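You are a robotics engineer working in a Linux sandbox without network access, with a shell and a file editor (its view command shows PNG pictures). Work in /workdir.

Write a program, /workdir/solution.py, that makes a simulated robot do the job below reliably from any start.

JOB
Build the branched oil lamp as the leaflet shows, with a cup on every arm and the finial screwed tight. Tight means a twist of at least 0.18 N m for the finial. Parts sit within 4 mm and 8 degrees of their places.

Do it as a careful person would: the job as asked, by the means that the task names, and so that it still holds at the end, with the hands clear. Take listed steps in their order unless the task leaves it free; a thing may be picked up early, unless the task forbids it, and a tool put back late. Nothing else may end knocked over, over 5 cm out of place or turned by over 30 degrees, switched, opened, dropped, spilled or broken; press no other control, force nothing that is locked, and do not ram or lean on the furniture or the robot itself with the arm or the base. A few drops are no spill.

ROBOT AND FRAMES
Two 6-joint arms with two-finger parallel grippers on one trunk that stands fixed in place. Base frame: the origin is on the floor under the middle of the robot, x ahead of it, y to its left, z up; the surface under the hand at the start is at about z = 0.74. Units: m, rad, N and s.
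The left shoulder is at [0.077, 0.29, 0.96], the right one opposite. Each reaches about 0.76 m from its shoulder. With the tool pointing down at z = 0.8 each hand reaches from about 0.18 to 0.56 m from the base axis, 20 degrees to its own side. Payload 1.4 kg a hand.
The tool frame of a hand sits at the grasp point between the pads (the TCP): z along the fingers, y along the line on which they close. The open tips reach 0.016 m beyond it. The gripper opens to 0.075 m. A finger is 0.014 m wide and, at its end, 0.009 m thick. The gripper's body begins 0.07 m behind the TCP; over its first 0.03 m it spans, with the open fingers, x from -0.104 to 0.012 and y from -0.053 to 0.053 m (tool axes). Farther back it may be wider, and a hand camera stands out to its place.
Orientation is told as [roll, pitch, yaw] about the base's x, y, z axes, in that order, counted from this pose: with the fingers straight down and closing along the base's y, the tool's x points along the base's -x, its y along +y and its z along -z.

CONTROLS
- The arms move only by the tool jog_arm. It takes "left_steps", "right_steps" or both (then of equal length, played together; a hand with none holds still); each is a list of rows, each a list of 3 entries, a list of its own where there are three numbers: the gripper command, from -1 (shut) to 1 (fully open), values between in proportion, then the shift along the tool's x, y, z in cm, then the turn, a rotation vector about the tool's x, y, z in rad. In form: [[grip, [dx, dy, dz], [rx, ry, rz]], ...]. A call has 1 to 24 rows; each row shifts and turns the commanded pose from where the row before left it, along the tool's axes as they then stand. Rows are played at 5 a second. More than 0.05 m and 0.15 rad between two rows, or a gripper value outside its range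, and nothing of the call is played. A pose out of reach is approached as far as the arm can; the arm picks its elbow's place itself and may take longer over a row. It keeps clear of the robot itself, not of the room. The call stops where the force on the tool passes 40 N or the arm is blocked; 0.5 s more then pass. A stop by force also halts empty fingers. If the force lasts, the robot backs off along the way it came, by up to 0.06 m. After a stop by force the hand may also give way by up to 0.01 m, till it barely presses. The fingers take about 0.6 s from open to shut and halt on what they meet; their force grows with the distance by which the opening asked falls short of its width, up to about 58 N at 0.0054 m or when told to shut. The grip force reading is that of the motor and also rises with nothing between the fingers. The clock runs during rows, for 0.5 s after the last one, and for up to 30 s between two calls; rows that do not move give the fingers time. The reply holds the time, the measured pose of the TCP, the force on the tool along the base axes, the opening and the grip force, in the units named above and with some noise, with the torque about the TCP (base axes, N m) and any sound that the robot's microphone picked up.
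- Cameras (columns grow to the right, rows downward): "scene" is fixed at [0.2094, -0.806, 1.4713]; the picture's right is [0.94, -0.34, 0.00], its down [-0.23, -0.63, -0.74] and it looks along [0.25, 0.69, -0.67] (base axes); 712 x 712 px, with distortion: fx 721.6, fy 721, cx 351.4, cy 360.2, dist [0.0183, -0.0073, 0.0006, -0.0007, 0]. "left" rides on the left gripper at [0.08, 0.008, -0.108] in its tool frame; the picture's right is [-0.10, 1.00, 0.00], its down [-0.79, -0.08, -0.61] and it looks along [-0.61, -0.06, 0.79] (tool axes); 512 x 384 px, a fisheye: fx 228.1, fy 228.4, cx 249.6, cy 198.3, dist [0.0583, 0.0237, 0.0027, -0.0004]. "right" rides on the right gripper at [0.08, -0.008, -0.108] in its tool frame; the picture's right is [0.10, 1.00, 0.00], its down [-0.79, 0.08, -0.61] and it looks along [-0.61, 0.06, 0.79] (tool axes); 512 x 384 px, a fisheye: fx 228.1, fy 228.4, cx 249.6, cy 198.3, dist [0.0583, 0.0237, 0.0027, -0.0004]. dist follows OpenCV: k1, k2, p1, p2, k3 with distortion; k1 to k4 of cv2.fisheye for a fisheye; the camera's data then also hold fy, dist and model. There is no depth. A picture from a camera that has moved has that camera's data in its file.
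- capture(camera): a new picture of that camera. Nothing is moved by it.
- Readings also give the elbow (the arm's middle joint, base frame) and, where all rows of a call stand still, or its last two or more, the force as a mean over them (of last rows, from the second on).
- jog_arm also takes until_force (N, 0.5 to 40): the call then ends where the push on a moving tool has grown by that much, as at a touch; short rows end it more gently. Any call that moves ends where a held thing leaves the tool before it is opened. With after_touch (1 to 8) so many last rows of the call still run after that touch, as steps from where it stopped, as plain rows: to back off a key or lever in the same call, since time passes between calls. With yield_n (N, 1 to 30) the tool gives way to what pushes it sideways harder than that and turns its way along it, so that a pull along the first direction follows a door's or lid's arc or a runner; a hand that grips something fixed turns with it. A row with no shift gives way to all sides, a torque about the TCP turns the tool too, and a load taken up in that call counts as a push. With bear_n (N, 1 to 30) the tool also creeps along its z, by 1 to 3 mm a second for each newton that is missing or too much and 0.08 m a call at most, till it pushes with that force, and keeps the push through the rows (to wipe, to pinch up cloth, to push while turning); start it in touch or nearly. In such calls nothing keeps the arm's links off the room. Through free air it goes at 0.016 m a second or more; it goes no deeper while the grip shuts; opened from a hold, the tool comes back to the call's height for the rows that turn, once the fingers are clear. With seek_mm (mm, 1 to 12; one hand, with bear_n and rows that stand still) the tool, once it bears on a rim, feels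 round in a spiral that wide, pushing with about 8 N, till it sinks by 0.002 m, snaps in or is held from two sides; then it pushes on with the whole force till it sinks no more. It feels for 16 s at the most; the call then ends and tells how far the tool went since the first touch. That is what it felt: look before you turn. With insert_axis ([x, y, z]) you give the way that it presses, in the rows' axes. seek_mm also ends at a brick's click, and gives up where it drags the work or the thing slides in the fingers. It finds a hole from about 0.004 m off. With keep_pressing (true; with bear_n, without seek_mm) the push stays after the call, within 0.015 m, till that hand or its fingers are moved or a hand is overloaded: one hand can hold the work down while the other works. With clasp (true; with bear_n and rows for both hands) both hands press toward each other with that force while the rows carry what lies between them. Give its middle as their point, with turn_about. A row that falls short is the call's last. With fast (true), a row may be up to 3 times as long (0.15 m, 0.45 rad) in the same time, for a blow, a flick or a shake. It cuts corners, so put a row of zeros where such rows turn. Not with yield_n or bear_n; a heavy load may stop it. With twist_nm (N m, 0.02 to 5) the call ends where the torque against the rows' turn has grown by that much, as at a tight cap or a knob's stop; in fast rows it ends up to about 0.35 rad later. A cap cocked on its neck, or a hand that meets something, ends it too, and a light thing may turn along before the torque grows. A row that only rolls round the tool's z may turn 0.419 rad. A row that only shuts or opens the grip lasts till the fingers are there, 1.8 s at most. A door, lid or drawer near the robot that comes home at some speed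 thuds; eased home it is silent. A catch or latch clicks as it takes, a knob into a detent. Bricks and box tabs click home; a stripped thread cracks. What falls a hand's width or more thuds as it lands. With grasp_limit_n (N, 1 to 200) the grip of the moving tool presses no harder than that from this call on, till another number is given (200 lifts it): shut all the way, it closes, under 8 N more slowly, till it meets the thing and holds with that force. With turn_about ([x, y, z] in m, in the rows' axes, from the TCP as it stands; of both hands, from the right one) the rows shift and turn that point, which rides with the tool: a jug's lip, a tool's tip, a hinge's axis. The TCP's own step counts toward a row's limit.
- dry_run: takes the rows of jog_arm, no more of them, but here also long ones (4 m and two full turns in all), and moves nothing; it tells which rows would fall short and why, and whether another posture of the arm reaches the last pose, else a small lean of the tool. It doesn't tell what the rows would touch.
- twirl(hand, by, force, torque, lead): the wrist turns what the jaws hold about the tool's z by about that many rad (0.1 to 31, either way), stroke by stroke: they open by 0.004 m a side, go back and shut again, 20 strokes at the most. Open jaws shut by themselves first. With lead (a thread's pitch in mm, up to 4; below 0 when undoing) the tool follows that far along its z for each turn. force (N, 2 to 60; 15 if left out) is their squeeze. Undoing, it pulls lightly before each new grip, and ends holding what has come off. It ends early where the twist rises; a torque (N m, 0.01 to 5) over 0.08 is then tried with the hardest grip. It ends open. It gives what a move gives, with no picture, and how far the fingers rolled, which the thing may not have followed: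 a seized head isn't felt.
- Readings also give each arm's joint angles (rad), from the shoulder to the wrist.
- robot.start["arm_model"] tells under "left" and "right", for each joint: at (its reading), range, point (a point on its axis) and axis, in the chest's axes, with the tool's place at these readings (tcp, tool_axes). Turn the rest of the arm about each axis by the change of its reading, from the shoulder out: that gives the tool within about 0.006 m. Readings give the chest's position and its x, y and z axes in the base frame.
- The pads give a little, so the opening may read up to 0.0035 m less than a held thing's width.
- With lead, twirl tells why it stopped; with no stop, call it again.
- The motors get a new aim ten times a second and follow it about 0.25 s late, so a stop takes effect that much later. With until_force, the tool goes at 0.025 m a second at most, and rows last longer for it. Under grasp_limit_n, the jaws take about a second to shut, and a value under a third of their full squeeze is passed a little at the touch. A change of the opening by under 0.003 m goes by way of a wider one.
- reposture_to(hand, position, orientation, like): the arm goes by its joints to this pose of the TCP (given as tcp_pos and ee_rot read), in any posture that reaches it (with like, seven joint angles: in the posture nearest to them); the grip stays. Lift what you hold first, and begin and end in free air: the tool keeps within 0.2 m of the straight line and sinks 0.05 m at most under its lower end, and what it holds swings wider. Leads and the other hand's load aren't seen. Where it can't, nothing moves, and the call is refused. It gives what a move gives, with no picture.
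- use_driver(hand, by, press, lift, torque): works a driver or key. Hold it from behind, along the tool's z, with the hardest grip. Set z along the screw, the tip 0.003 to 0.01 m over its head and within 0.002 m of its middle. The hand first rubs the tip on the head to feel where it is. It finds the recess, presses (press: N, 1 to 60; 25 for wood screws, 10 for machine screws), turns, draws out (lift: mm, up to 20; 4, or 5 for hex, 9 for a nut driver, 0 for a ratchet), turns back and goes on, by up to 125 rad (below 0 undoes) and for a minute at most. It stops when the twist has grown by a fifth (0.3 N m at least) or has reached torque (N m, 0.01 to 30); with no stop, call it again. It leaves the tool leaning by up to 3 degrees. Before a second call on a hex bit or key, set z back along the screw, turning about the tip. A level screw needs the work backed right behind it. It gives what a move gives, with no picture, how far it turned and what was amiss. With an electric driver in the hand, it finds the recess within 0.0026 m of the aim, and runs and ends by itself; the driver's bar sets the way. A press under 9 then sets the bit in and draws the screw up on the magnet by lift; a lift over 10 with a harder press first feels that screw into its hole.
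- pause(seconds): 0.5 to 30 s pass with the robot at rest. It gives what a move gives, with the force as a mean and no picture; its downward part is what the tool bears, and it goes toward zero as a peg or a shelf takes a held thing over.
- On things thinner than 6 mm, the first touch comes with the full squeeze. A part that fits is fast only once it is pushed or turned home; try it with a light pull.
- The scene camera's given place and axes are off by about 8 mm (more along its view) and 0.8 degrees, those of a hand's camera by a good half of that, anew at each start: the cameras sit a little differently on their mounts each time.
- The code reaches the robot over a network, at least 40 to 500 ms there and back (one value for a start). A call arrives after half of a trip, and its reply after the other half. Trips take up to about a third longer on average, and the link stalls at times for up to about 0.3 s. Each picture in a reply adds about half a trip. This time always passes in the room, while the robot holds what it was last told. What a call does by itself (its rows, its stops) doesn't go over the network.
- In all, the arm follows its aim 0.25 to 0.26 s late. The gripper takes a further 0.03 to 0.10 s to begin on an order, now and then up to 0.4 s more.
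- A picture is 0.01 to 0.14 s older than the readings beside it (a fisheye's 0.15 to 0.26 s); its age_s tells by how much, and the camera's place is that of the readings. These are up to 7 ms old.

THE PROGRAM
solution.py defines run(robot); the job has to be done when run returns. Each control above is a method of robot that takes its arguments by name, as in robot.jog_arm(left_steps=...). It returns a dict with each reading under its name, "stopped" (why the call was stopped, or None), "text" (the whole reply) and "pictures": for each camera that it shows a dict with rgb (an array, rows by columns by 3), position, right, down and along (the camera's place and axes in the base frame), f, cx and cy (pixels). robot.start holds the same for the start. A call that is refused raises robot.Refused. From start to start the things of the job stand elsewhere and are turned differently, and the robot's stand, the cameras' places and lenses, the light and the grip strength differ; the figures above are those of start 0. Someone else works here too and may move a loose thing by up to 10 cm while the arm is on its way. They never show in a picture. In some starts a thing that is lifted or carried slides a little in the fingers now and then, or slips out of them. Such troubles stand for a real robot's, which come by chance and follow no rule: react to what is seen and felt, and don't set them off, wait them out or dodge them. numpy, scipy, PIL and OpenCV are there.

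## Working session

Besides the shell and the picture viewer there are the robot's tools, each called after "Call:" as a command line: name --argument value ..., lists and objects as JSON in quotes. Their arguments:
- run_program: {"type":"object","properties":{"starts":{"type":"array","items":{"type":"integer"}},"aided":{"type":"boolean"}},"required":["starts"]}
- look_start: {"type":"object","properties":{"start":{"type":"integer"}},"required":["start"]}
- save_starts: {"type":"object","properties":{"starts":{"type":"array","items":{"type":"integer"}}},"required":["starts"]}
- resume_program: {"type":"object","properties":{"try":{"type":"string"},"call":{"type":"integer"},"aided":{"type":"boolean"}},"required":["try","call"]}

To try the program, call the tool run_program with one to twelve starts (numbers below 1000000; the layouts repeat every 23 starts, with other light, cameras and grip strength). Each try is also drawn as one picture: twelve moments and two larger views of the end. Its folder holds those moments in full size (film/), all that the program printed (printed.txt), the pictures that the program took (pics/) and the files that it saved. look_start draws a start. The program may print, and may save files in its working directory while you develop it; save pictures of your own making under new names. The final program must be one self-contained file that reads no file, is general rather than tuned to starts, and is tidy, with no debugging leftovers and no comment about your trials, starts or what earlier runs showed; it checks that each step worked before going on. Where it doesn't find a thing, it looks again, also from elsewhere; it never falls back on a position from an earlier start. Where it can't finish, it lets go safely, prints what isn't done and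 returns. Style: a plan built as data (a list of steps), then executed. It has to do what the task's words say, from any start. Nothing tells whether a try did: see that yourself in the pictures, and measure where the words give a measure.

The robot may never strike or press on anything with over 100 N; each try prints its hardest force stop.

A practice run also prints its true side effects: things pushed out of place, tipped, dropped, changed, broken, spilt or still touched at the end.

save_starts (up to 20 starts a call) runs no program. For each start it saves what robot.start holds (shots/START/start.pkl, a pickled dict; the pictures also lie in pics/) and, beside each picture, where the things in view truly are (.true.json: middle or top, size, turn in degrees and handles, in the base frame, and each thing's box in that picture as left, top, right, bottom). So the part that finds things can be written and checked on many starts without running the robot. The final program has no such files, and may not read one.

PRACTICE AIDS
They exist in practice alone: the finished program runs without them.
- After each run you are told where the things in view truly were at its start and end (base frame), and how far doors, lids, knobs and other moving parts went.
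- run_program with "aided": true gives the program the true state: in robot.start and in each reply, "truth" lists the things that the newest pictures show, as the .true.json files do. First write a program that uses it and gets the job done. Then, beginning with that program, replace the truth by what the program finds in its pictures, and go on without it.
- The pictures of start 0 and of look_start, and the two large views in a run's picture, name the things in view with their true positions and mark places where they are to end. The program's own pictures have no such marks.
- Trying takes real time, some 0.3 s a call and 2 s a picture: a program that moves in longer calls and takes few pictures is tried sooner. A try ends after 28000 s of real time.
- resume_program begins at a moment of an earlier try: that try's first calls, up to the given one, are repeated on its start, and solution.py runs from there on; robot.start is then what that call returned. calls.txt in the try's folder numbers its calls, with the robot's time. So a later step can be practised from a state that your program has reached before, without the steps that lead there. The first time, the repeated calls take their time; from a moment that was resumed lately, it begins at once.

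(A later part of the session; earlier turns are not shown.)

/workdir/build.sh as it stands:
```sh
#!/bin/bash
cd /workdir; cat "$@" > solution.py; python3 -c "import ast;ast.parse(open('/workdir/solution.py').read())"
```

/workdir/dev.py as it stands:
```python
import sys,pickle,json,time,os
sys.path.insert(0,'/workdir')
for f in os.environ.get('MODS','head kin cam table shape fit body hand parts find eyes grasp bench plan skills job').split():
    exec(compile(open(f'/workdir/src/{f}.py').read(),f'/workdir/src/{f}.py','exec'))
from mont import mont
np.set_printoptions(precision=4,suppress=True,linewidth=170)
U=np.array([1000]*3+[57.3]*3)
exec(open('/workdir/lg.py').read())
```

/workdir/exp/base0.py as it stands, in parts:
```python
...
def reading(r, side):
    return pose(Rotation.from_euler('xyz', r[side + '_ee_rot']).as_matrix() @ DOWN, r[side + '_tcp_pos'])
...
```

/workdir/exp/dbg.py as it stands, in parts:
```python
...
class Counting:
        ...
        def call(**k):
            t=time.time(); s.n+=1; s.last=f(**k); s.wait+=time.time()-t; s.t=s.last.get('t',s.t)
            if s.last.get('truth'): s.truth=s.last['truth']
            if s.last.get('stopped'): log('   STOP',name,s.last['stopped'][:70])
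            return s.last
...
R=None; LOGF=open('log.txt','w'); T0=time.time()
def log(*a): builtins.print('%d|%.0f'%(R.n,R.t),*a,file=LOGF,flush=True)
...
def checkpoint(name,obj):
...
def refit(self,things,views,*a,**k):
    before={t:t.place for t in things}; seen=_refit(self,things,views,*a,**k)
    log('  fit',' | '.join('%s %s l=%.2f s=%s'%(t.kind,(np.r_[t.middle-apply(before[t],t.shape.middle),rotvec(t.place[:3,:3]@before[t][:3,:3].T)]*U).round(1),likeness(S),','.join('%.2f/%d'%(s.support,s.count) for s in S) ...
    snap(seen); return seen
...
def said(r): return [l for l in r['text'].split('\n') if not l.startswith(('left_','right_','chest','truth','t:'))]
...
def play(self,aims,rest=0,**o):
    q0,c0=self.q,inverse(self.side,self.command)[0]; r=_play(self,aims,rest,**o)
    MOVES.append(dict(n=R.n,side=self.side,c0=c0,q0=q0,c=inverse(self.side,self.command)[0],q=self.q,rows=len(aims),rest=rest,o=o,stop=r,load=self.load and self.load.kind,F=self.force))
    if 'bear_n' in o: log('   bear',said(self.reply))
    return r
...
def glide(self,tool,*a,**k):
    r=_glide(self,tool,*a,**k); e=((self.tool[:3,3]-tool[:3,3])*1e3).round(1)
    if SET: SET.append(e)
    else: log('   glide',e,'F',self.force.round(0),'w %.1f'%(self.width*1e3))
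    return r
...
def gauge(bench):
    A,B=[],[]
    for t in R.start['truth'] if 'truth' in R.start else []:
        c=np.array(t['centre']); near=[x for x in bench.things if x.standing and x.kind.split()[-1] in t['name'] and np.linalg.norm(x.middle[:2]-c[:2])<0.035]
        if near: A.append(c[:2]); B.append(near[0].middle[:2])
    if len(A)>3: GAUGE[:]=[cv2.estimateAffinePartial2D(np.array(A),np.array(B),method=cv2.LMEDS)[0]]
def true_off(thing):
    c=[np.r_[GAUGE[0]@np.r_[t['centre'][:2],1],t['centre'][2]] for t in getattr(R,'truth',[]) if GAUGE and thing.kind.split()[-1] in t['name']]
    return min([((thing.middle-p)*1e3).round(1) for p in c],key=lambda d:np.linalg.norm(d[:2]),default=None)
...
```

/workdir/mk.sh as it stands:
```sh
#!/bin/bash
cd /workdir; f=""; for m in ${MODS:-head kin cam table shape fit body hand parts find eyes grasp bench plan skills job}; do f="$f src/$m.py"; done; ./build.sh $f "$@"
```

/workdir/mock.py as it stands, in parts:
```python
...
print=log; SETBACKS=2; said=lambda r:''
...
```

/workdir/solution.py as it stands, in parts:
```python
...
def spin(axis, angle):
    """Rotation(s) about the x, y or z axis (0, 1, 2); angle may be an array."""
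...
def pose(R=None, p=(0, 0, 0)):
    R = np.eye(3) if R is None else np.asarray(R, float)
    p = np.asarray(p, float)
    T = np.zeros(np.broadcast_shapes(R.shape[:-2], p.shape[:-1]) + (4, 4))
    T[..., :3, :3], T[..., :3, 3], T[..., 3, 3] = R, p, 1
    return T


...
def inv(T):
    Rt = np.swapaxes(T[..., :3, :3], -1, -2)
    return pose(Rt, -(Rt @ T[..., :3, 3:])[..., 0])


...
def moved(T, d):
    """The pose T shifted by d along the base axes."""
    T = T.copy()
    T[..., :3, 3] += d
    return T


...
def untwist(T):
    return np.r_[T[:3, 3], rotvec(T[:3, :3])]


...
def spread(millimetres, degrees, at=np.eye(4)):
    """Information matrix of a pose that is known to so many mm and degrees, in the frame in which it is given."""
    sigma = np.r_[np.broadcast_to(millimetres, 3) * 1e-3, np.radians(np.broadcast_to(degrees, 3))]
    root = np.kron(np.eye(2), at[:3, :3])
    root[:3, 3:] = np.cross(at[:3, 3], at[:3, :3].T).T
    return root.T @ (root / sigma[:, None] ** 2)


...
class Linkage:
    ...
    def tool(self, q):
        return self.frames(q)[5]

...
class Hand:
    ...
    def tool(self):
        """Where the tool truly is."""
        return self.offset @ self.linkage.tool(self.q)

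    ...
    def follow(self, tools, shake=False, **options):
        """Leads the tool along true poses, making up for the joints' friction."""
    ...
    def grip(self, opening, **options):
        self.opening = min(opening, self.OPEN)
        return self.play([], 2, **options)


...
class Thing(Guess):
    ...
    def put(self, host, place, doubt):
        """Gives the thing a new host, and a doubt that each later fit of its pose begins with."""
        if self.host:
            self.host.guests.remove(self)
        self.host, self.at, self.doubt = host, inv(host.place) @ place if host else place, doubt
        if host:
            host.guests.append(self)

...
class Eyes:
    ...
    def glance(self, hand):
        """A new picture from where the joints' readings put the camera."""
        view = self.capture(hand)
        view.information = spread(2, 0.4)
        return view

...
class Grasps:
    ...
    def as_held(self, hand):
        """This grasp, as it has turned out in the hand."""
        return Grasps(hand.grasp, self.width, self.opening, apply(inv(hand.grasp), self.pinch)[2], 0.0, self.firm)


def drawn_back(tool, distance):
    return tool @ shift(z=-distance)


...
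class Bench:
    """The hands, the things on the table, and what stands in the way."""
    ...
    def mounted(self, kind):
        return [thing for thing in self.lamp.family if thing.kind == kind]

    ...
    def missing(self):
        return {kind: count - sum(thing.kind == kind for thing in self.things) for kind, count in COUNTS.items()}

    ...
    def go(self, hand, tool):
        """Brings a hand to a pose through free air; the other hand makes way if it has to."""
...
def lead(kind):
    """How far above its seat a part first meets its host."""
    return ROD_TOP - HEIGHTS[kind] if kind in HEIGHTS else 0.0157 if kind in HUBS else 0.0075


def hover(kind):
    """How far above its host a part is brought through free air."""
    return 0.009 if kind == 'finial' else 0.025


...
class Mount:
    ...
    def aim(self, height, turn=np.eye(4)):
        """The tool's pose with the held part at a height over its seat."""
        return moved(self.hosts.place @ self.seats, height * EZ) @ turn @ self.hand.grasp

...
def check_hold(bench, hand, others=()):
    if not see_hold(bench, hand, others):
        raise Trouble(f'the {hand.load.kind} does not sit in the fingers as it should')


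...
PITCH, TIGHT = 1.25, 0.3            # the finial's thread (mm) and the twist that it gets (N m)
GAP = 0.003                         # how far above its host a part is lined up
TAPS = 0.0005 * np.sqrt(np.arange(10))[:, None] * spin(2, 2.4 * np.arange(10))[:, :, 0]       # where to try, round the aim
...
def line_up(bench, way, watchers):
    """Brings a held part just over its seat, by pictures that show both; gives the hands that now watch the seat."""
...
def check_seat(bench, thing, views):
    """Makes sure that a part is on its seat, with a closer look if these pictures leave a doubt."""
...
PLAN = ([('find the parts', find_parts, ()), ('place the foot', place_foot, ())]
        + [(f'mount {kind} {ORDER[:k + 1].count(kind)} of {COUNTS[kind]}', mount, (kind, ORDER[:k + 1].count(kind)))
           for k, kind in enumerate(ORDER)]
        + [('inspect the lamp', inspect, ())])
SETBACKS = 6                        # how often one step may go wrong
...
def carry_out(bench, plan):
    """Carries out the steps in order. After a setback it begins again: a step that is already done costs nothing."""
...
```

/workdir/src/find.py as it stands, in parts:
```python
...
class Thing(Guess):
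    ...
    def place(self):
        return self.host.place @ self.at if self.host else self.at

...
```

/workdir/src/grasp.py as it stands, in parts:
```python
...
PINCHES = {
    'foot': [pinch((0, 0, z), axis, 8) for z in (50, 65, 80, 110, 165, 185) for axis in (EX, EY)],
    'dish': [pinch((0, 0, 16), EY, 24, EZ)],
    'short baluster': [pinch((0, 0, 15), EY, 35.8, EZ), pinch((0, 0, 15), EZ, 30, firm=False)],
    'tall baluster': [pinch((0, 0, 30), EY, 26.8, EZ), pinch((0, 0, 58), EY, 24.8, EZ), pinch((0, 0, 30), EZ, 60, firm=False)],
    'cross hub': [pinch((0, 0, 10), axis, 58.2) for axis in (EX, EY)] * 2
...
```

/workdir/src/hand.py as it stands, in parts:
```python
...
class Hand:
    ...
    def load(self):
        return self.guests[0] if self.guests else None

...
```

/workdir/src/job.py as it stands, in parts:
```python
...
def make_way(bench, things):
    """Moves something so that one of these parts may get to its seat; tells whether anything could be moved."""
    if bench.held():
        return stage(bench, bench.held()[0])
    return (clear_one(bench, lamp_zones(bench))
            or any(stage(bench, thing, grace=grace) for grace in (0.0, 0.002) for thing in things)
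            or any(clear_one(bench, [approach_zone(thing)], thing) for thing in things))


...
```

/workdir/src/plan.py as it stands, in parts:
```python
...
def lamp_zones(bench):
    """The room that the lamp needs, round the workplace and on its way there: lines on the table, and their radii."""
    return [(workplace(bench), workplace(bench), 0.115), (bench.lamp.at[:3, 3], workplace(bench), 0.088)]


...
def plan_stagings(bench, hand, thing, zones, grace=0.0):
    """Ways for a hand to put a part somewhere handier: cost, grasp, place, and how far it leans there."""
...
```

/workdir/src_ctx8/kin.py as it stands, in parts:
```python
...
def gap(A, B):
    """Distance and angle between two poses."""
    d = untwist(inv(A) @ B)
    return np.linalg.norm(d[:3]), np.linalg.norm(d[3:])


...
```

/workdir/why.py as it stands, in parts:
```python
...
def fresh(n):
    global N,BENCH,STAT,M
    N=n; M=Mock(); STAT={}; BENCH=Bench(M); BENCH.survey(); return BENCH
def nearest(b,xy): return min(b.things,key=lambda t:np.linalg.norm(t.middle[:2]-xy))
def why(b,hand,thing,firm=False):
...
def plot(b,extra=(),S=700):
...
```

```bash
cd /workdir; tail -30 runs/mock/39.txt | cut -c1-150; grep WARN runs/mock/{26,27,30,39}.txt; tail -8 runs/mock/26.txt
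```

```text
255    plan_stagings left short arm[0.4  0.33] cpu 0.1 50
258    WARN glide room -2.0 left let_go put_down
261    put_down left cpu 0.1 
261    plan_direct left long arm[0.65 0.28] cpu 0.0 0
261    plan_direct right long arm[0.65 0.28] cpu 0.0 0
261    plan_pass left long arm[0.65 0.28] cpu 0.1 
261    plan_pass right long arm[0.65 0.28] cpu 0.1 
261    plan_stagings left long arm[0.65 0.28] cpu 0.1 0
261    plan_stagings right long arm[0.65 0.28] cpu 0.1 0
261    plan_stagings left long arm[0.65 0.28] cpu 0.1 0
261    plan_stagings right long arm[0.65 0.28] cpu 0.1 0
261 mount long arm 4 of 4: no long arm can be taken
261 find the parts
261 place the foot
261 mount dish 1 of 1
261 mount short baluster 1 of 1
261 mount cross hub 1 of 1
261 mount long arm 1 of 4
261 mount long arm 2 of 4
261 mount long arm 3 of 4
261 mount long arm 4 of 4
261    plan_direct left long arm[0.65 0.28] cpu 0.0 0
261    plan_direct right long arm[0.65 0.28] cpu 0.0 0
261    plan_pass left long arm[0.65 0.28] cpu 0.1 
261    plan_pass right long arm[0.65 0.28] cpu 0.1 
261    plan_stagings left long arm[0.65 0.28] cpu 0.1 0
261    plan_stagings right long arm[0.65 0.28] cpu 0.1 0
261    plan_stagings left long arm[0.65 0.28] cpu 0.1 0
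261    plan_stagings right long arm[0.65 0.28] cpu 0.1 0
261 mount long arm 4 of 4: no long arm can be taken
runs/mock/26.txt:166    WARN glide room -2.9 right let_go put_down
runs/mock/26.txt:212    WARN glide room -3.8 left let_go put_down
runs/mock/27.txt:16    WARN glide room -1.3 right let_go put_down
runs/mock/27.txt:232    WARN glide room -2.7 left let_go put_down
runs/mock/30.txt:188    WARN glide room -1.5 left let_go put_down
runs/mock/30.txt:233    WARN glide room -2.4 left let_go put_down
runs/mock/30.txt:397    WARN glide room -1.6 left let_go put_down
runs/mock/30.txt:442    WARN glide room -2.0 left let_go put_down
runs/mock/30.txt:455    WARN glide room -2.1 left let_go put_down
runs/mock/30.txt:467    WARN glide room -2.0 left let_go put_down
runs/mock/39.txt:28    WARN glide room -4.1 right let_go put_down
runs/mock/39.txt:213    WARN glide room -2.1 left let_go put_down
runs/mock/39.txt:258    WARN glide room -2.0 left let_go put_down
511    VP right span 0.23 elev 34 az 206 cpu 0.1
512    VP right span 0.22 elev 42 az 263 cpu 0.1
512   sits [-0.  0. -0.  0.  0.  0.]
512   sits [-0.  0.  0.  0. -0.  0.]
512   sits [ 0. -0. -0.  0.  0. -0.]
512   sits [ 0. -0.  0.  0.  0.  0.]
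512   sits [-0. -0. -0.  0.  0. -0.]
512   sits [ 0. -0.  0.  0.  0.  0.]
```

```bash
cd /workdir; cat why.py; ls shots/16/pics; python3 - <<'EOF'
import json
t=json.load(open('/workdir/shots/16/pics/000_scene.true.json'))
for x in (t if isinstance(t,list) else t.get('things',t)): print({k:v for k,v in x.items() if k in('name','centre','yaw','tilt','size')})
EOF
```

```text
exec(open('/workdir/mock.py').read().split("if __name__")[0])
LOGF=sys.stdout; M=Mock()
def fresh(n):
    global N,BENCH,STAT,M
    N=n; M=Mock(); STAT={}; BENCH=Bench(M); BENCH.survey(); return BENCH
def nearest(b,xy): return min(b.things,key=lambda t:np.linalg.norm(t.middle[:2]-xy))
def why(b,hand,thing,firm=False):
    g=Grasps.drawn(thing.kind,b.rng,firm,thing.place); stops=taking(b,hand,thing,g); idx=np.arange(len(g)); out=[len(idx)]
    for s in stops: idx=idx[np.isfinite(s.strain(idx)+0*idx)]; out.append(len(idx))
    idx=idx[:1500]; out.append('|')
    if len(idx):
      for name,o in (('table',Obstacles()),('fixed',b.fixed),('self',Obstacles((skin_of([thing.solid]),0))),('others',Obstacles((skin_of(b.solids([thing])),0)))):
        r=np.min([Stop(hand,s.tools,s.width,o).room(idx) for s in stops[:3]],0); out.append('%s %d(%.1f)'%(name,(r>Stop.LEAST).sum(),r.max()*1e3))
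      for s in stops:
        if len(idx): idx=idx[s.room(idx)>Stop.LEAST]
        out.append(len(idx))
    builtins.print(N,hand.side,thing.kind,thing.middle.round(3),*out)
def plot(b,extra=(),S=700):
    im=np.full((int(0.7*S),int(1.4*S),3),255,np.uint8); px=lambda p:np.c_[(0.7-p[:,1])*S,(0.85-p[:,0])*S].round().astype(np.int32)
    P=b.clutter.points; P=P[P[:,2].argsort()]
    for (u,v),z in zip(px(P),P[:,2]): g=int(np.clip(220-(z-TABLE)*1000,0,255)); cv2.circle(im,(int(u),int(v)),1,(g,g,g),-1)
    for t in b.things:
        c={'foot':(0,150,150),'cup':(0,0,255),'long arm':(255,0,0),'short arm':(255,0,255)}.get(t.kind,(200,140,0))
        for u,v in px(skin_of([t.solid])): cv2.circle(im,(int(u),int(v)),0,c,-1)
    for p in extra:
        for u,v in px(p): cv2.circle(im,(int(u),int(v)),0,(0,200,0),-1)
    cv2.putText(im,str(N),(3,14),0,0.5,(0,0,0),1); return im
000_left.json
000_left.png
000_left.true.json
000_right.json
000_right.png
000_right.true.json
000_scene.json
000_scene.png
000_scene.true.json
{'name': 'lamp foot', 'centre': [0.491, -0.166, 0.849], 'size': [0.146, 0.146, 0.218], 'yaw': -84.0, 'tilt': 0}
{'name': 'drip dish', 'centre': [0.554, -0.471, 0.751], 'size': [0.123, 0.12, 0.022], 'yaw': 178.0, 'tilt': 0}
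{'name': 'short baluster', 'centre': [0.526, -0.689, 0.755], 'size': [0.036, 0.036, 0.03], 'yaw': -53.0, 'tilt': 0}
{'name': 'cross hub', 'centre': [0.375, -0.566, 0.749], 'size': [0.058, 0.058, 0.018], 'yaw': -56.0, 'tilt': 0}
{'name': 'long lamp arm', 'centre': [0.345, -0.201, 0.747], 'size': [0.1, 0.019, 0.049], 'yaw': -81.0, 'tilt': 81}
{'name': 'oil cup', 'centre': [0.525, -0.026, 0.754], 'size': [0.041, 0.041, 0.028], 'yaw': 84.0, 'tilt': 0}
{'name': 'long lamp arm', 'centre': [0.489, 0.249, 0.769], 'size': [0.1, 0.019, 0.049], 'yaw': 73.0, 'tilt': 2}
{'name': 'oil cup', 'centre': [0.33, -0.019, 0.754], 'size': [0.041, 0.041, 0.028], 'yaw': 174.0, 'tilt': 0}
{'name': 'long lamp arm', 'centre': [0.403, 0.076, 0.747], 'size': [0.1, 0.019, 0.049], 'yaw': -149.0, 'tilt': 81}
{'name': 'oil cup', 'centre': [0.696, -0.163, 0.754], 'size': [0.041, 0.041, 0.028], 'yaw': 54.0, 'tilt': 0}
{'name': 'long lamp arm', 'centre': [0.668, 0.277, 0.747], 'size': [0.1, 0.019, 0.049], 'yaw': -12.0, 'tilt': 81}
{'name': 'oil cup', 'centre': [0.609, -0.181, 0.754], 'size': [0.041, 0.041, 0.028], 'yaw': -171.0, 'tilt': 0}
{'name': 'tall baluster', 'centre': [0.523, -0.336, 0.77], 'size': [0.027, 0.027, 0.06], 'yaw': -40.0, 'tilt': 0}
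{'name': 'straight hub', 'centre': [0.674, -0.465, 0.749], 'size': [0.058, 0.022, 0.018], 'yaw': 11.0, 'tilt': 0}
{'name': 'short lamp arm', 'centre': [0.643, 0.012, 0.747], 'size': [0.064, 0.019, 0.049], 'yaw': 102.0, 'tilt': 81}
{'name': 'oil cup', 'centre': [0.66, -0.076, 0.754], 'size': [0.041, 0.041, 0.028], 'yaw': -131.0, 'tilt': 0}
```

View /workdir/shots/16/pics/000_scene.png

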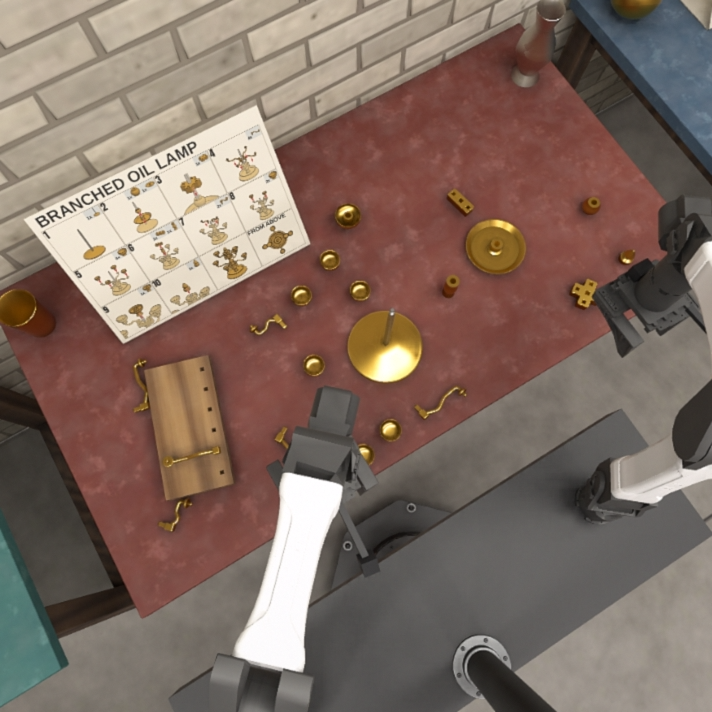

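```bash
cd /workdir; export OMP_NUM_THREADS=1; cat > u7.py <<'EOF'
exec(open('/workdir/why.py').read())
b=fresh(39); t=nearest(b,(0.65,0.28)); h=b.hands[0]
builtins.print(t.place.round(3), b.clutter.rack[0][1].round(3), np.ptp(b.clutter.rack[0][0].skin,axis=0))
old=PINCHES['long arm']
for k,p in enumerate(old):
    PINCHES['long arm']=[p]; builtins.print(p[0]*1e3,p[1],p[2]*1e3,end=' '); why(b,h,t)
cv2.imwrite('v/m.png',plot(b,S=1400)[150:650,300:1000])
EOF
python3 u7.py | tail -32
```

```text
3    VP right span 0.22 elev 31 az 155 cpu 0.1
4    VP right span 0.20 elev 35 az 232 cpu 0.1
[[ 0.978  0.01  -0.208  0.611]
 [-0.207  0.157 -0.966  0.293]
 [ 0.023  0.988  0.155  0.745]
 [ 0.     0.     0.     1.   ]] [[ 0.298 -0.955 -0.001  0.53 ]
 [ 0.955  0.298  0.     0.232]
 [-0.    -0.001  1.     0.74 ]
 [ 0.     0.     0.     1.   ]] [0.124 0.25  0.022]
[0. 0. 9.] [0. 1. 0.] 11.2 Traceback (most recent call last):
  File "/workdir/u7.py", line 6, in <module>
    PINCHES['long arm']=[p]; builtins.print(p[0]*1e3,p[1],p[2]*1e3,end=' '); why(b,h,t)
                                                                             ~~~^^^^^^^
  File "<string>", line 9, in why
TypeError: Stop.strain() missing 1 required positional argument: 'grace'
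```

View /workdir/v/m.png

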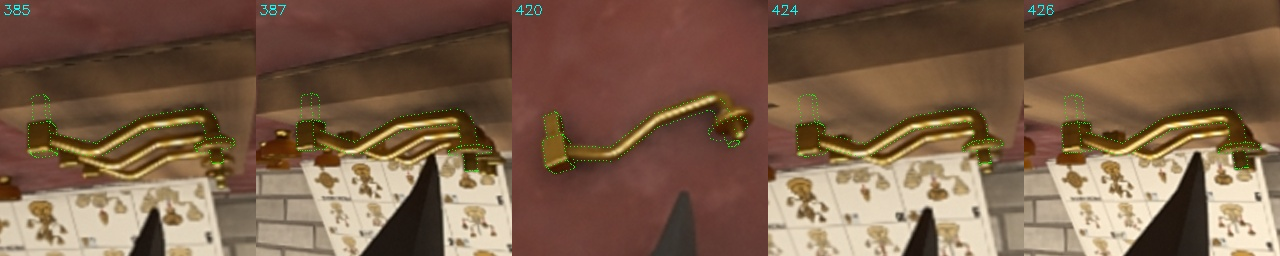

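```bash
cd /workdir; export OMP_NUM_THREADS=1; sed -i 's/s.strain(idx)+0/s.strain(idx,0)+0/' why.py; python3 u7.py | tail -22
```

```text
 [ 0.955  0.298  0.     0.232]
 [-0.    -0.001  1.     0.74 ]
 [ 0.     0.     0.     1.   ]] [0.124 0.25  0.022]
[0. 0. 9.] [0. 1. 0.] 11.2 39 left long arm [0.653 0.276 0.747] 0 0 0 0 0 0 |
[ 0.  0. 10.] [0. 1. 0.] 11.2 39 left long arm [0.653 0.276 0.747] 0 0 0 0 0 0 |
[ 0.  0. 11.] [0. 1. 0.] 11.2 39 left long arm [0.653 0.276 0.747] 0 0 0 0 0 0 |
[ 0.  0. 12.] [0. 1. 0.] 11.2 39 left long arm [0.653 0.276 0.747] 0 0 0 0 0 0 |
[ 9.6985  0.     10.41  ] [0. 1. 0.] 6.9 39 left long arm [0.653 0.276 0.747] 7064 396 388 388 388 353 | table 332(4.3) fixed 0(-1.8) self 75(3.3) others 314(4.3) 0 0 0 0 0
[13.855  0.    12.   ] [0. 1. 0.] 6.9 39 left long arm [0.653 0.276 0.747] 8832 484 479 479 479 435 | table 425(4.5) fixed 0(-1.2) self 171(4.4) others 392(4.4) 0 0 0 0 0
[18.0115  0.     13.59  ] [0. 1. 0.] 6.9 39 left long arm [0.653 0.276 0.747] 10593 559 557 557 557 509 | table 488(4.5) fixed 0(-1.3) self 259(4.5) others 453(4.5) 0 0 0 0 0
[36.4565  0.     13.695 ] [0. 1. 0.] 6.9 39 left long arm [0.653 0.276 0.747] 13364 623 623 623 623 579 | table 549(4.5) fixed 0(-1.0) self 450(4.5) others 486(4.5) 0 0 0 0 0
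[40.205  0.    12.15 ] [0. 1. 0.] 6.9 39 left long arm [0.653 0.276 0.747] 12262 487 487 487 487 452 | table 433(4.5) fixed 0(-1.0) self 421(4.5) others 389(4.5) 0 0 0 0 0
[43.9535  0.     10.605 ] [0. 1. 0.] 6.9 39 left long arm [0.653 0.276 0.747] 11439 456 456 456 456 421 | table 404(4.5) fixed 0(-1.1) self 390(4.5) others 369(4.5) 0 0 0 0 0
[62.08  0.    7.  ] [0. 1. 0.] 6.9 39 left long arm [0.653 0.276 0.747] 10727 342 342 342 342 309 | table 282(4.5) fixed 0(0.6) self 147(4.2) others 274(4.5) 0 0 0 0 0
[66.1  0.   7. ] [0. 1. 0.] 6.9 39 left long arm [0.653 0.276 0.747] 11080 313 313 313 313 295 | table 266(4.4) fixed 0(0.9) self 24(3.7) others 259(4.4) 0 0 0 0 0
[70.12  0.    7.  ] [0. 1. 0.] 6.9 39 left long arm [0.653 0.276 0.747] 11596 287 287 287 287 267 | table 234(4.5) fixed 3(2.9) self 7(2.5) others 230(4.5) 0 0 0 0 0
[ 0.   0.  -0.3] [0. 0. 1.] 30.8 39 left long arm [0.653 0.276 0.747] 0 0 0 0 0 0 |
[  0.   0. -11.] [1. 0. 0.] 7.0 39 left long arm [0.653 0.276 0.747] 425 0 0 0 0 0 |
[85.  0. 25.] [1. 0. 0.] 18.8 39 left long arm [0.653 0.276 0.747] 39691 0 0 0 0 0 |
[ 0.   0.  -0.3] [0. 0. 1.] 30.8 39 left long arm [0.653 0.276 0.747] 2 0 0 0 0 0 |
[  0.   0. -11.] [1. 0. 0.] 7.0 39 left long arm [0.653 0.276 0.747] 407 0 0 0 0 0 |
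[85.  0. 25.] [1. 0. 0.] 18.8 39 left long arm [0.653 0.276 0.747] 39694 0 0 0 0 0 |
```

View /workdir/v/m.png

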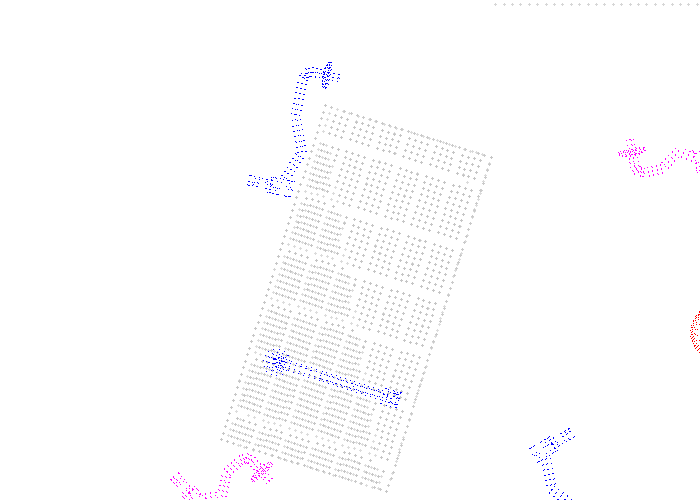

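```bash
cd /workdir; export OMP_NUM_THREADS=1; cat > u7.py <<'EOF'
exec(open('/workdir/why.py').read())
b=fresh(39); t=nearest(b,(0.65,0.28)); h=b.hands[0]
for g in (0,0.002,0.003,0.004):
    for k in range(3):
        r=plan_stagings(b,h,t,lamp_zones(b),g)
        if r: G=r[0][1]; builtins.print(g,len(r),(G.pinch*1e3).round(),'z',(t.place@G.tools)[:3,2].round(2),'open %.1f depth %.1f'%(G.opening*1e3,G.depth*1e3),'skew %.2f'%gap(G.start,G.tools)[1])
EOF
python3 u7.py | grep -v VP
```

```text
4    plan_stagings left long arm[0.65 0.28] cpu 0.2 0
4    plan_stagings left long arm[0.65 0.28] cpu 0.1 0
4    plan_stagings left long arm[0.65 0.28] cpu 0.1 0
4    plan_stagings left long arm[0.65 0.28] cpu 0.3 50
0.002 50 [69.  3.  7.] z [ 0.62 -0.25 -0.74] open 12.9 depth 12.4 skew 0.00
4    plan_stagings left long arm[0.65 0.28] cpu 0.1 0
4    plan_stagings left long arm[0.65 0.28] cpu 0.1 0
4    plan_stagings left long arm[0.65 0.28] cpu 0.3 50
0.003 50 [65.  2.  7.] z [ 0.54 -0.19 -0.82] open 12.9 depth 12.8 skew 0.00
4    plan_stagings left long arm[0.65 0.28] cpu 0.2 50
0.003 50 [68.  1.  7.] z [ 0.61 -0.2  -0.77] open 12.9 depth 13.3 skew 0.00
4    plan_stagings left long arm[0.65 0.28] cpu 0.3 50
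0.003 50 [65.  2.  7.] z [ 0.54 -0.15 -0.83] open 12.9 depth 12.8 skew 0.00
4    plan_stagings left long arm[0.65 0.28] cpu 0.3 50
0.004 50 [64.  1.  7.] z [ 0.54 -0.17 -0.83] open 12.9 depth 13.1 skew 0.00
4    plan_stagings left long arm[0.65 0.28] cpu 0.4 50
0.004 50 [69.  2.  7.] z [ 0.64 -0.16 -0.76] open 12.9 depth 12.8 skew 0.00
4    plan_stagings left long arm[0.65 0.28] cpu 0.2 50
0.004 50 [68.  2.  7.] z [ 0.59 -0.19 -0.78] open 12.9 depth 13.3 skew 0.00
```

```bash
cd /workdir; export OMP_NUM_THREADS=1; sed -i 's/for grace in (0.0, 0.002) for thing/for grace in (0.0, 0.002, 0.004) for thing/' src/job.py; free -m; nproc; cat replay.py | head -30; grep -h "end real\|boot" runs/022*/log.txt; cat /sys/fs/cgroup/memory.max /sys/fs/cgroup/memory.peak 2>/dev/null; df -h /workdir | tail -1; du -sh runs
```

```text
               total        used        free      shared  buff/cache   available
Mem:            3987         347        3521          13         342        3639
Swap:              0           0           0
1
exec(open('/workdir/dev.py').read())
import glob
def rawviews(run):
    V=[]; lastq={}
    for p in sorted(glob.glob(run+'/pics/0[0-9][0-9]_[lr]*.png'))[2:22]:
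        side=p.split('_')[-1][:-4]; d=json.load(open(p[:-3]+'json')); d['rgb']=cv2.imread(p)[...,::-1].copy()
        T=stated_pose(d)@inv(MOUNT[side]); q=inverse(side,T)[0]
        way=np.sign(q-lastq.get(side,q)); lastq[side]=q
        L=Linkage(side); v=View(d,L.tool(q,way)@L.mount,side); v.q,v.way=q,way; v.name=p[-13:-4]
        covered=np.zeros(v.hidden.shape,np.uint8)
        for shape,at in gripper(side,L.tool(q,way),0.075)[:6]:
            X=apply(inv(v.at)@at,shape.skin); X=X[X[:,2]>0.15*np.linalg.norm(X,axis=1)]
            if len(X)>2: cv2.fillConvexPoly(covered,cv2.convexHull(v.lens.project(X).round().astype(np.int32)),1)
        v.hidden=cv2.dilate(covered,np.ones((7,7),np.uint8))>0
        V.append(v)
    return V
class FH:
    def __init__(s,side): s.side,s.linkage=side,Linkage(side)
if __name__=='__main__':
  for r in sys.argv[1:]:
    views=rawviews(r); H=[FH(s) for s in SIDES]; E=Eyes(None,H); t=time.time()
    placed=E.chart(views)
    print(r,len(placed),'%.1fs'%(time.time()-t),[(np.sqrt((h.linkage.misfit(h.linkage.numbers,*h.linkage.record())**2).mean()).round(2),np.degrees(h.linkage.numbers[:6]).round(1)) for h in H])
67|205 checkpoint boot real 141 wait 106 cpu 19
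937|2349 end real 2822 wait 2683 cpu 125
184|520 checkpoint boot real 332 wait 294 cpu 31
564|1491 end real 1379 wait 1270 cpu 102
68|196 checkpoint boot real 141 wait 104 cpu 20
186|506 end real 348 wait 297 cpu 35
68|212 checkpoint boot real 145 wait 111 cpu 20
429|1136 end real 1059 wait 949 cpu 97
/dev/vda        252G  3.2G   78G   4% /
1.2G	runs
```

```bash
cd /workdir; export OMP_NUM_THREADS=1; cat ck.py | head -30; cat mkbench.py; sed -n 100,166p src/cam.py
```

```text
exec(open('/workdir/dev.py').read())
import glob
_cwd=os.getcwd(); os.makedirs('/workdir/runs/tmp',exist_ok=True); os.chdir('/workdir/runs/tmp')
exec(open('/workdir/exp/dbg.py').read()); LOGF=sys.stdout
class _R: n=0; t=0; wait=0
R=_R()
def load(run,name):
    d=statics()
    class Un(pickle.Unpickler):
        def persistent_load(s,k): return d[k]
    import gzip
    R.n,obj=Un(gzip.open(glob.glob(f'/workdir/runs/{run}*/ck_{name}.pkl')[0],'rb')).load(); return obj
def draw(view,things,c,half=0.04,px=500,hide=False):
    c=apply(inv(view.at),c); z=unit(c); y=unit(EY-z*(z@EY)); x=np.cross(y,z)
    u,w=np.meshgrid(*[np.linspace(-half,half,px)]*2)
    im=cv2.remap(view.rgb,view.lens.project(c+u[...,None]*x+w[...,None]*y).astype(np.float32),None,cv2.INTER_CUBIC)
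    for (shape,at),col in zip(things,[(0,255,0),(0,255,255),(255,0,255),(255,255,255)]*9):
        T=inv(view.at)@at; eye=inv(T)[:3,3]; e=shape.edges
        facing=np.einsum('nki,ni->nk',e[:,2:],unit(eye-e[:,0])); k=(facing[:,0]*facing[:,1]<0)|(shape.sharp&(facing.min(1)>0.2))
        d=apply(T,e[k,0]); d=d*(np.linalg.norm(c)/(d@z))[:,None]
        for a,b in ((np.c_[d@x,d@y]+half)*(px-1)/2/half).round().astype(int):
            if 0<=a<px-1 and 0<=b<px-1: im[b:b+2,a:a+2]=col
    return im
def views_of(run,bench,lo,hi,locate=True):
    d=glob.glob(f'/workdir/runs/{run}*')[0]; out=[]
    for e in pickle.load(open(d+'/views.pkl','rb')):
        if lo<=e['n']<=hi:
            im=cv2.imread(f"{d}/views/{e['n']:04d}.png",-1); h=[h for h in bench.hands if h.side==e['side']][0]
            v=View({'rgb':im[...,2::-1].copy()},h.lens,e['at'],e['side']); v.hidden=im[...,3]<255; v.q=e['q']; v.n=e['n']; v.information=spread(2,0.4)
            if locate: bench.eyes.map.locate(v)
exec(open('/workdir/dev.py').read())
for n in sys.argv[1:]:
    V,D=loadlog(f'ds/{n}.pkl'); t0=time.time()
    C=Clutter(V); F=Search(V,[],C).run(Bench.LOW,Bench.HIGH,COUNTS)
    for f in F: C.erase(*f.solid)
    C.update()
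    pickle.dump(dict(clutter={k:v for k,v in vars(C).items() if k not in('top','rack')},top=(vars(C.top[0]),C.top[1]),rack=[(vars(s),a) for s,a in C.rack],things=[(f.kind,f.at) for f in F]),open(f'ds/{n}_bench.pkl','wb'))
    print(n,len(F),'%.0f'%(time.time()-t0),flush=True)
        self.lens, self.at, self.side = lens, camera, side
        self.information = spread(15, 3)
        self.rgb = np.asarray(picture['rgb'])
        self.hidden = np.zeros(self.rgb.shape[:2], bool)
        self.tint = None
        self.marks = None

    @cached_property
    def clear(self):
        """One where the picture shows the room, away from its border and the gripper."""
        lit = cv2.morphologyEx((self.rgb.max(-1) > 12).astype(np.uint8), cv2.MORPH_CLOSE, np.ones((9, 9), np.uint8))
        return cv2.erode(lit * ~self.hidden, np.ones((5, 5), np.uint8), borderValue=0).astype(np.float32)

    @cached_property
    def shades(self):
        """Red, green and blue from zero to one, and how much like brass each pixel is."""
        rgb = cv2.GaussianBlur(self.rgb.astype(np.float32), (0, 0), 0.5) / 255
        return np.dstack([rgb, self.brass])

    @cached_property
    def brass(self):
        red, yellow = self.ratios(0.5)
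        return np.clip(yellow / 0.7, 0, 1)

    @cached_property
    def evidence(self):
        """From one where the picture shows brass to minus one where it shows something else; zero where it is blind."""
        yellow, green = self.ratios(0.5)[1], self.rgb[..., 1].copy()
        ground = cv2.morphologyEx(cv2.medianBlur(yellow, 5), cv2.MORPH_CLOSE, np.ones((9, 9)))
        ground = np.clip(cv2.morphologyEx(ground, cv2.MORPH_OPEN, np.ones((25, 25))), 0, 0.34)
        brass = np.clip((yellow - ground * np.clip((215.0 - green) / 30, 0, 1) - 0.1) / 0.25, 0, 1)
        glare = np.clip((green / (cv2.medianBlur(green, 31) + 1.0) - 1.2) / 0.2, 0, 1) * (yellow > -0.1)
        glare = np.maximum(glare, self.rgb[..., 0] > 252) * cv2.dilate(brass, np.ones((7, 7)))
        return ((2 * np.maximum(brass, 0.8 * glare) - 1) * self.clear).astype(np.float32)

    def ratios(self, blur=0.0):
        """Log of red over green and of green over blue, counted from the table's colour."""
        rgb = self.rgb.astype(np.float32)
        light = np.log((cv2.GaussianBlur(rgb, (0, 0), blur) if blur else rgb) + 4)
        red, yellow = light[..., 0] - light[..., 1], light[..., 1] - light[..., 2]
        if self.tint is None:
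            reddish = (red > 0.35) & (yellow < 0.3) & (rgb[..., 0] > 50)
            enough = reddish.sum() > 2000
            self.tint = (np.median(red[reddish]), np.median(yellow[reddish])) if enough else (0.5, 0.13)
        return red - self.tint[0], yellow - self.tint[1]

    def table(self):
        red, yellow = self.ratios(0.8)
        return (np.abs(red) < 0.15) & (np.abs(yellow) < 0.09) & (self.rgb[..., 0] > 45) & ~self.hidden

    def pixels(self, points):
        return self.lens.project(apply(inv(self.at), points))

    def sample(self, image, points, outside=0):
        """The image's values where the points lie in the picture."""
        uv = self.pixels(points).reshape(-1, 2)
        return sample(image, uv, outside).reshape(np.shape(points)[:-1] + image.shape[2:])


def sample(image, uv, outside=0):
    """Bilinear samples of an image at any number of pixels (N, 2)."""
    n = len(uv)
    padded = np.zeros((-(-max(n, 1) // 1024) * 1024, 2), np.float32)
    padded[:n] = uv
    out = cv2.remap(image, padded.reshape(-1, 1024, 2), None, cv2.INTER_LINEAR,
                    borderMode=cv2.BORDER_CONSTANT, borderValue=outside)
    return out.reshape((-1,) + image.shape[2:])[:n]
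```

```bash
cd /workdir; cat > exp/e11.py <<'EOF'
import resource
def logged(bench,name,step):
    def g(*a):
        n=R.n; log('==',name)
        try: step(*a)
        except Trouble:
            if R.n>n and len(CK)<7: CK.append(1); checkpoint(str(R.n),(bench,))
            raise
        if R.n>n:
            log('   done real %.0f cpu %.0f rss %d'%(time.time()-T0,time.process_time(),resource.getrusage(resource.RUSAGE_SELF).ru_maxrss//1024))
            if not CK and step is find_parts: CK.append(1); gauge(bench); checkpoint('boot',(bench,))
            if bench.lamp: log('   true off',[(t.kind,true_off(t)) for t in bench.lamp.family if t.kind=='foot' or t.kind in name])
        if time.time()-T0>LIMIT: raise RuntimeError('time is up')
    return g
CK=[]; SETBACKS=4; LIMIT=4800
START=int(os.getcwd().split('start')[-1].split('/')[0]) if 'start' in os.getcwd() else -1
def main(robot):
    bench=Bench(robot); plan=PLAN
    log('cwd',os.getcwd())
    if START in STACK_ONLY: plan=[p for p in PLAN if 'arm' not in p[0] and 'cup' not in p[0]]
    undone=carry_out(bench,[(n,logged(bench,n,s),a) for n,s,a in plan])
    print('undone',undone[:1],len(undone))
_missing=Bench.find_missing; SWEEPS=[0]
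def find_missing(self):
    if any(self.missing().values()): SWEEPS[0]+=1
    if time.time()-T0>LIMIT: raise RuntimeError('time is up')
    _missing(self)
Bench.find_missing=find_missing
EOF
cat > exp/fin.py <<'EOF'
STACK_ONLY=(25,26,29)
_seat=seat
def seat(bench,way):
    if way.kind!='finial': return _seat(bench,way)
    hand,rod,thing=way.hand,way.hosts,way.hand.load; bowl=bench.mounted('bowl')[0]; top=lead('finial')
    log(' > finial',hand.side,'pinch',hand.hold.as_held(hand).pinch*1e3,'depth',hand.hold.as_held(hand).depth*1e3,'q',np.degrees(hand.q))
    bench.go(hand,way.aim(top+hover('finial'))); check_hold(bench,hand)
    watchers=line_up(bench,way,line_up(bench,way,[]))
    def see(tag):
        views=[bench.eyes.glance(each) for each in [hand]+watchers]
        bench.refit([thing,bowl],views,True,way.mouth)
        log('  FIN',tag,'on rod',untwist(inv(rod.place@way.seats)@thing.place)*U,'over bowl',(thing.place-bowl.place)[:3,3]*1e3-[0,0,36.6],'tool',(hand.tool[:3,3]-rod.place[:3,3])*1e3,'F',hand.force,'w %.1f'%(hand.width*1e3),'q',np.degrees(hand.q).round(1))
    see('above')
    for k,aside in enumerate(TAPS[:4]):
        hand.follow([moved(way.aim(top+height),aside) for height in (GAP,GAP,0,-0.003,-0.006)])
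        log('  tap',aside[:2]*1e3,(hand.tool-way.aim(top))[:3,3]*1e3,hand.force)
    hand.follow([way.aim(top+height) for height in (GAP,GAP,0,-0.003,-0.005)],True); see('rest')
    grasp=hand.grasp; place=thing.place; thing.seat=way.seats
    for k in range(9):
        before=hand.reading; lagging=hand.command[:3,3]-hand.reading[:3,3]
        hand.call('twirl',hand=hand.side,by=9.4,force=20,torque=TIGHT,lead=PITCH)
        log('  twirl',hand.reply['stopped'],said(hand.reply),'moved',untwist(inv(before)@hand.reading)*U,'lag',lagging*1e3,'torque',hand.reply[hand.side+'_torque'])
        stopped=hand.reply['stopped']; hand.command=moved(hand.reading,lagging); hand.opening=hand.width
        if k==0: thing.put(rod,place,spread((0.8,0.8,2.5),(3,3,4)))
        see('twirl %d'%k)
        if stopped or 'tight' in hand.reply['text'].split('truth')[0]: break
    r0=hand.reading; hand.play([hand.command@pose(spin(2,a)) for a in (0.01,-0.01,0.005,0)],1); log('  idle',untwist(inv(r0)@hand.reading)*U)
    hand.grip(0.0,grasp_limit_n=200); r0=hand.reading; log('  regrip w %.1f'%(hand.width*1e3),hand.reply[hand.side+'_torque'])
    hand.play([hand.command@pose(spin(2,0.04*a)) for a in range(1,13)],0,twist_nm=0.2)
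    log('  twist test',said(hand.reply),untwist(inv(r0)@hand.reading)*U,hand.reply[hand.side+'_torque'])
    hand.grip(0.042); see('end'); hand.glide(drawn_back(hand.tool,0.03))
    check_seat(bench,thing,[bench.eyes.glance(each) for each in [hand]+watchers])
EOF
./mk.sh exp/dbg.py exp/fin.py exp/e11.py && python3 -c "
import ast;ast.parse(open('/workdir/solution.py').read())"; python3 -m pyflakes solution.py 2>/dev/null | head; grep -n "^def seat\|traced(name)" solution.py
```

```text
2601:def seat(bench, way):
2883:def seat(bench,way):
```

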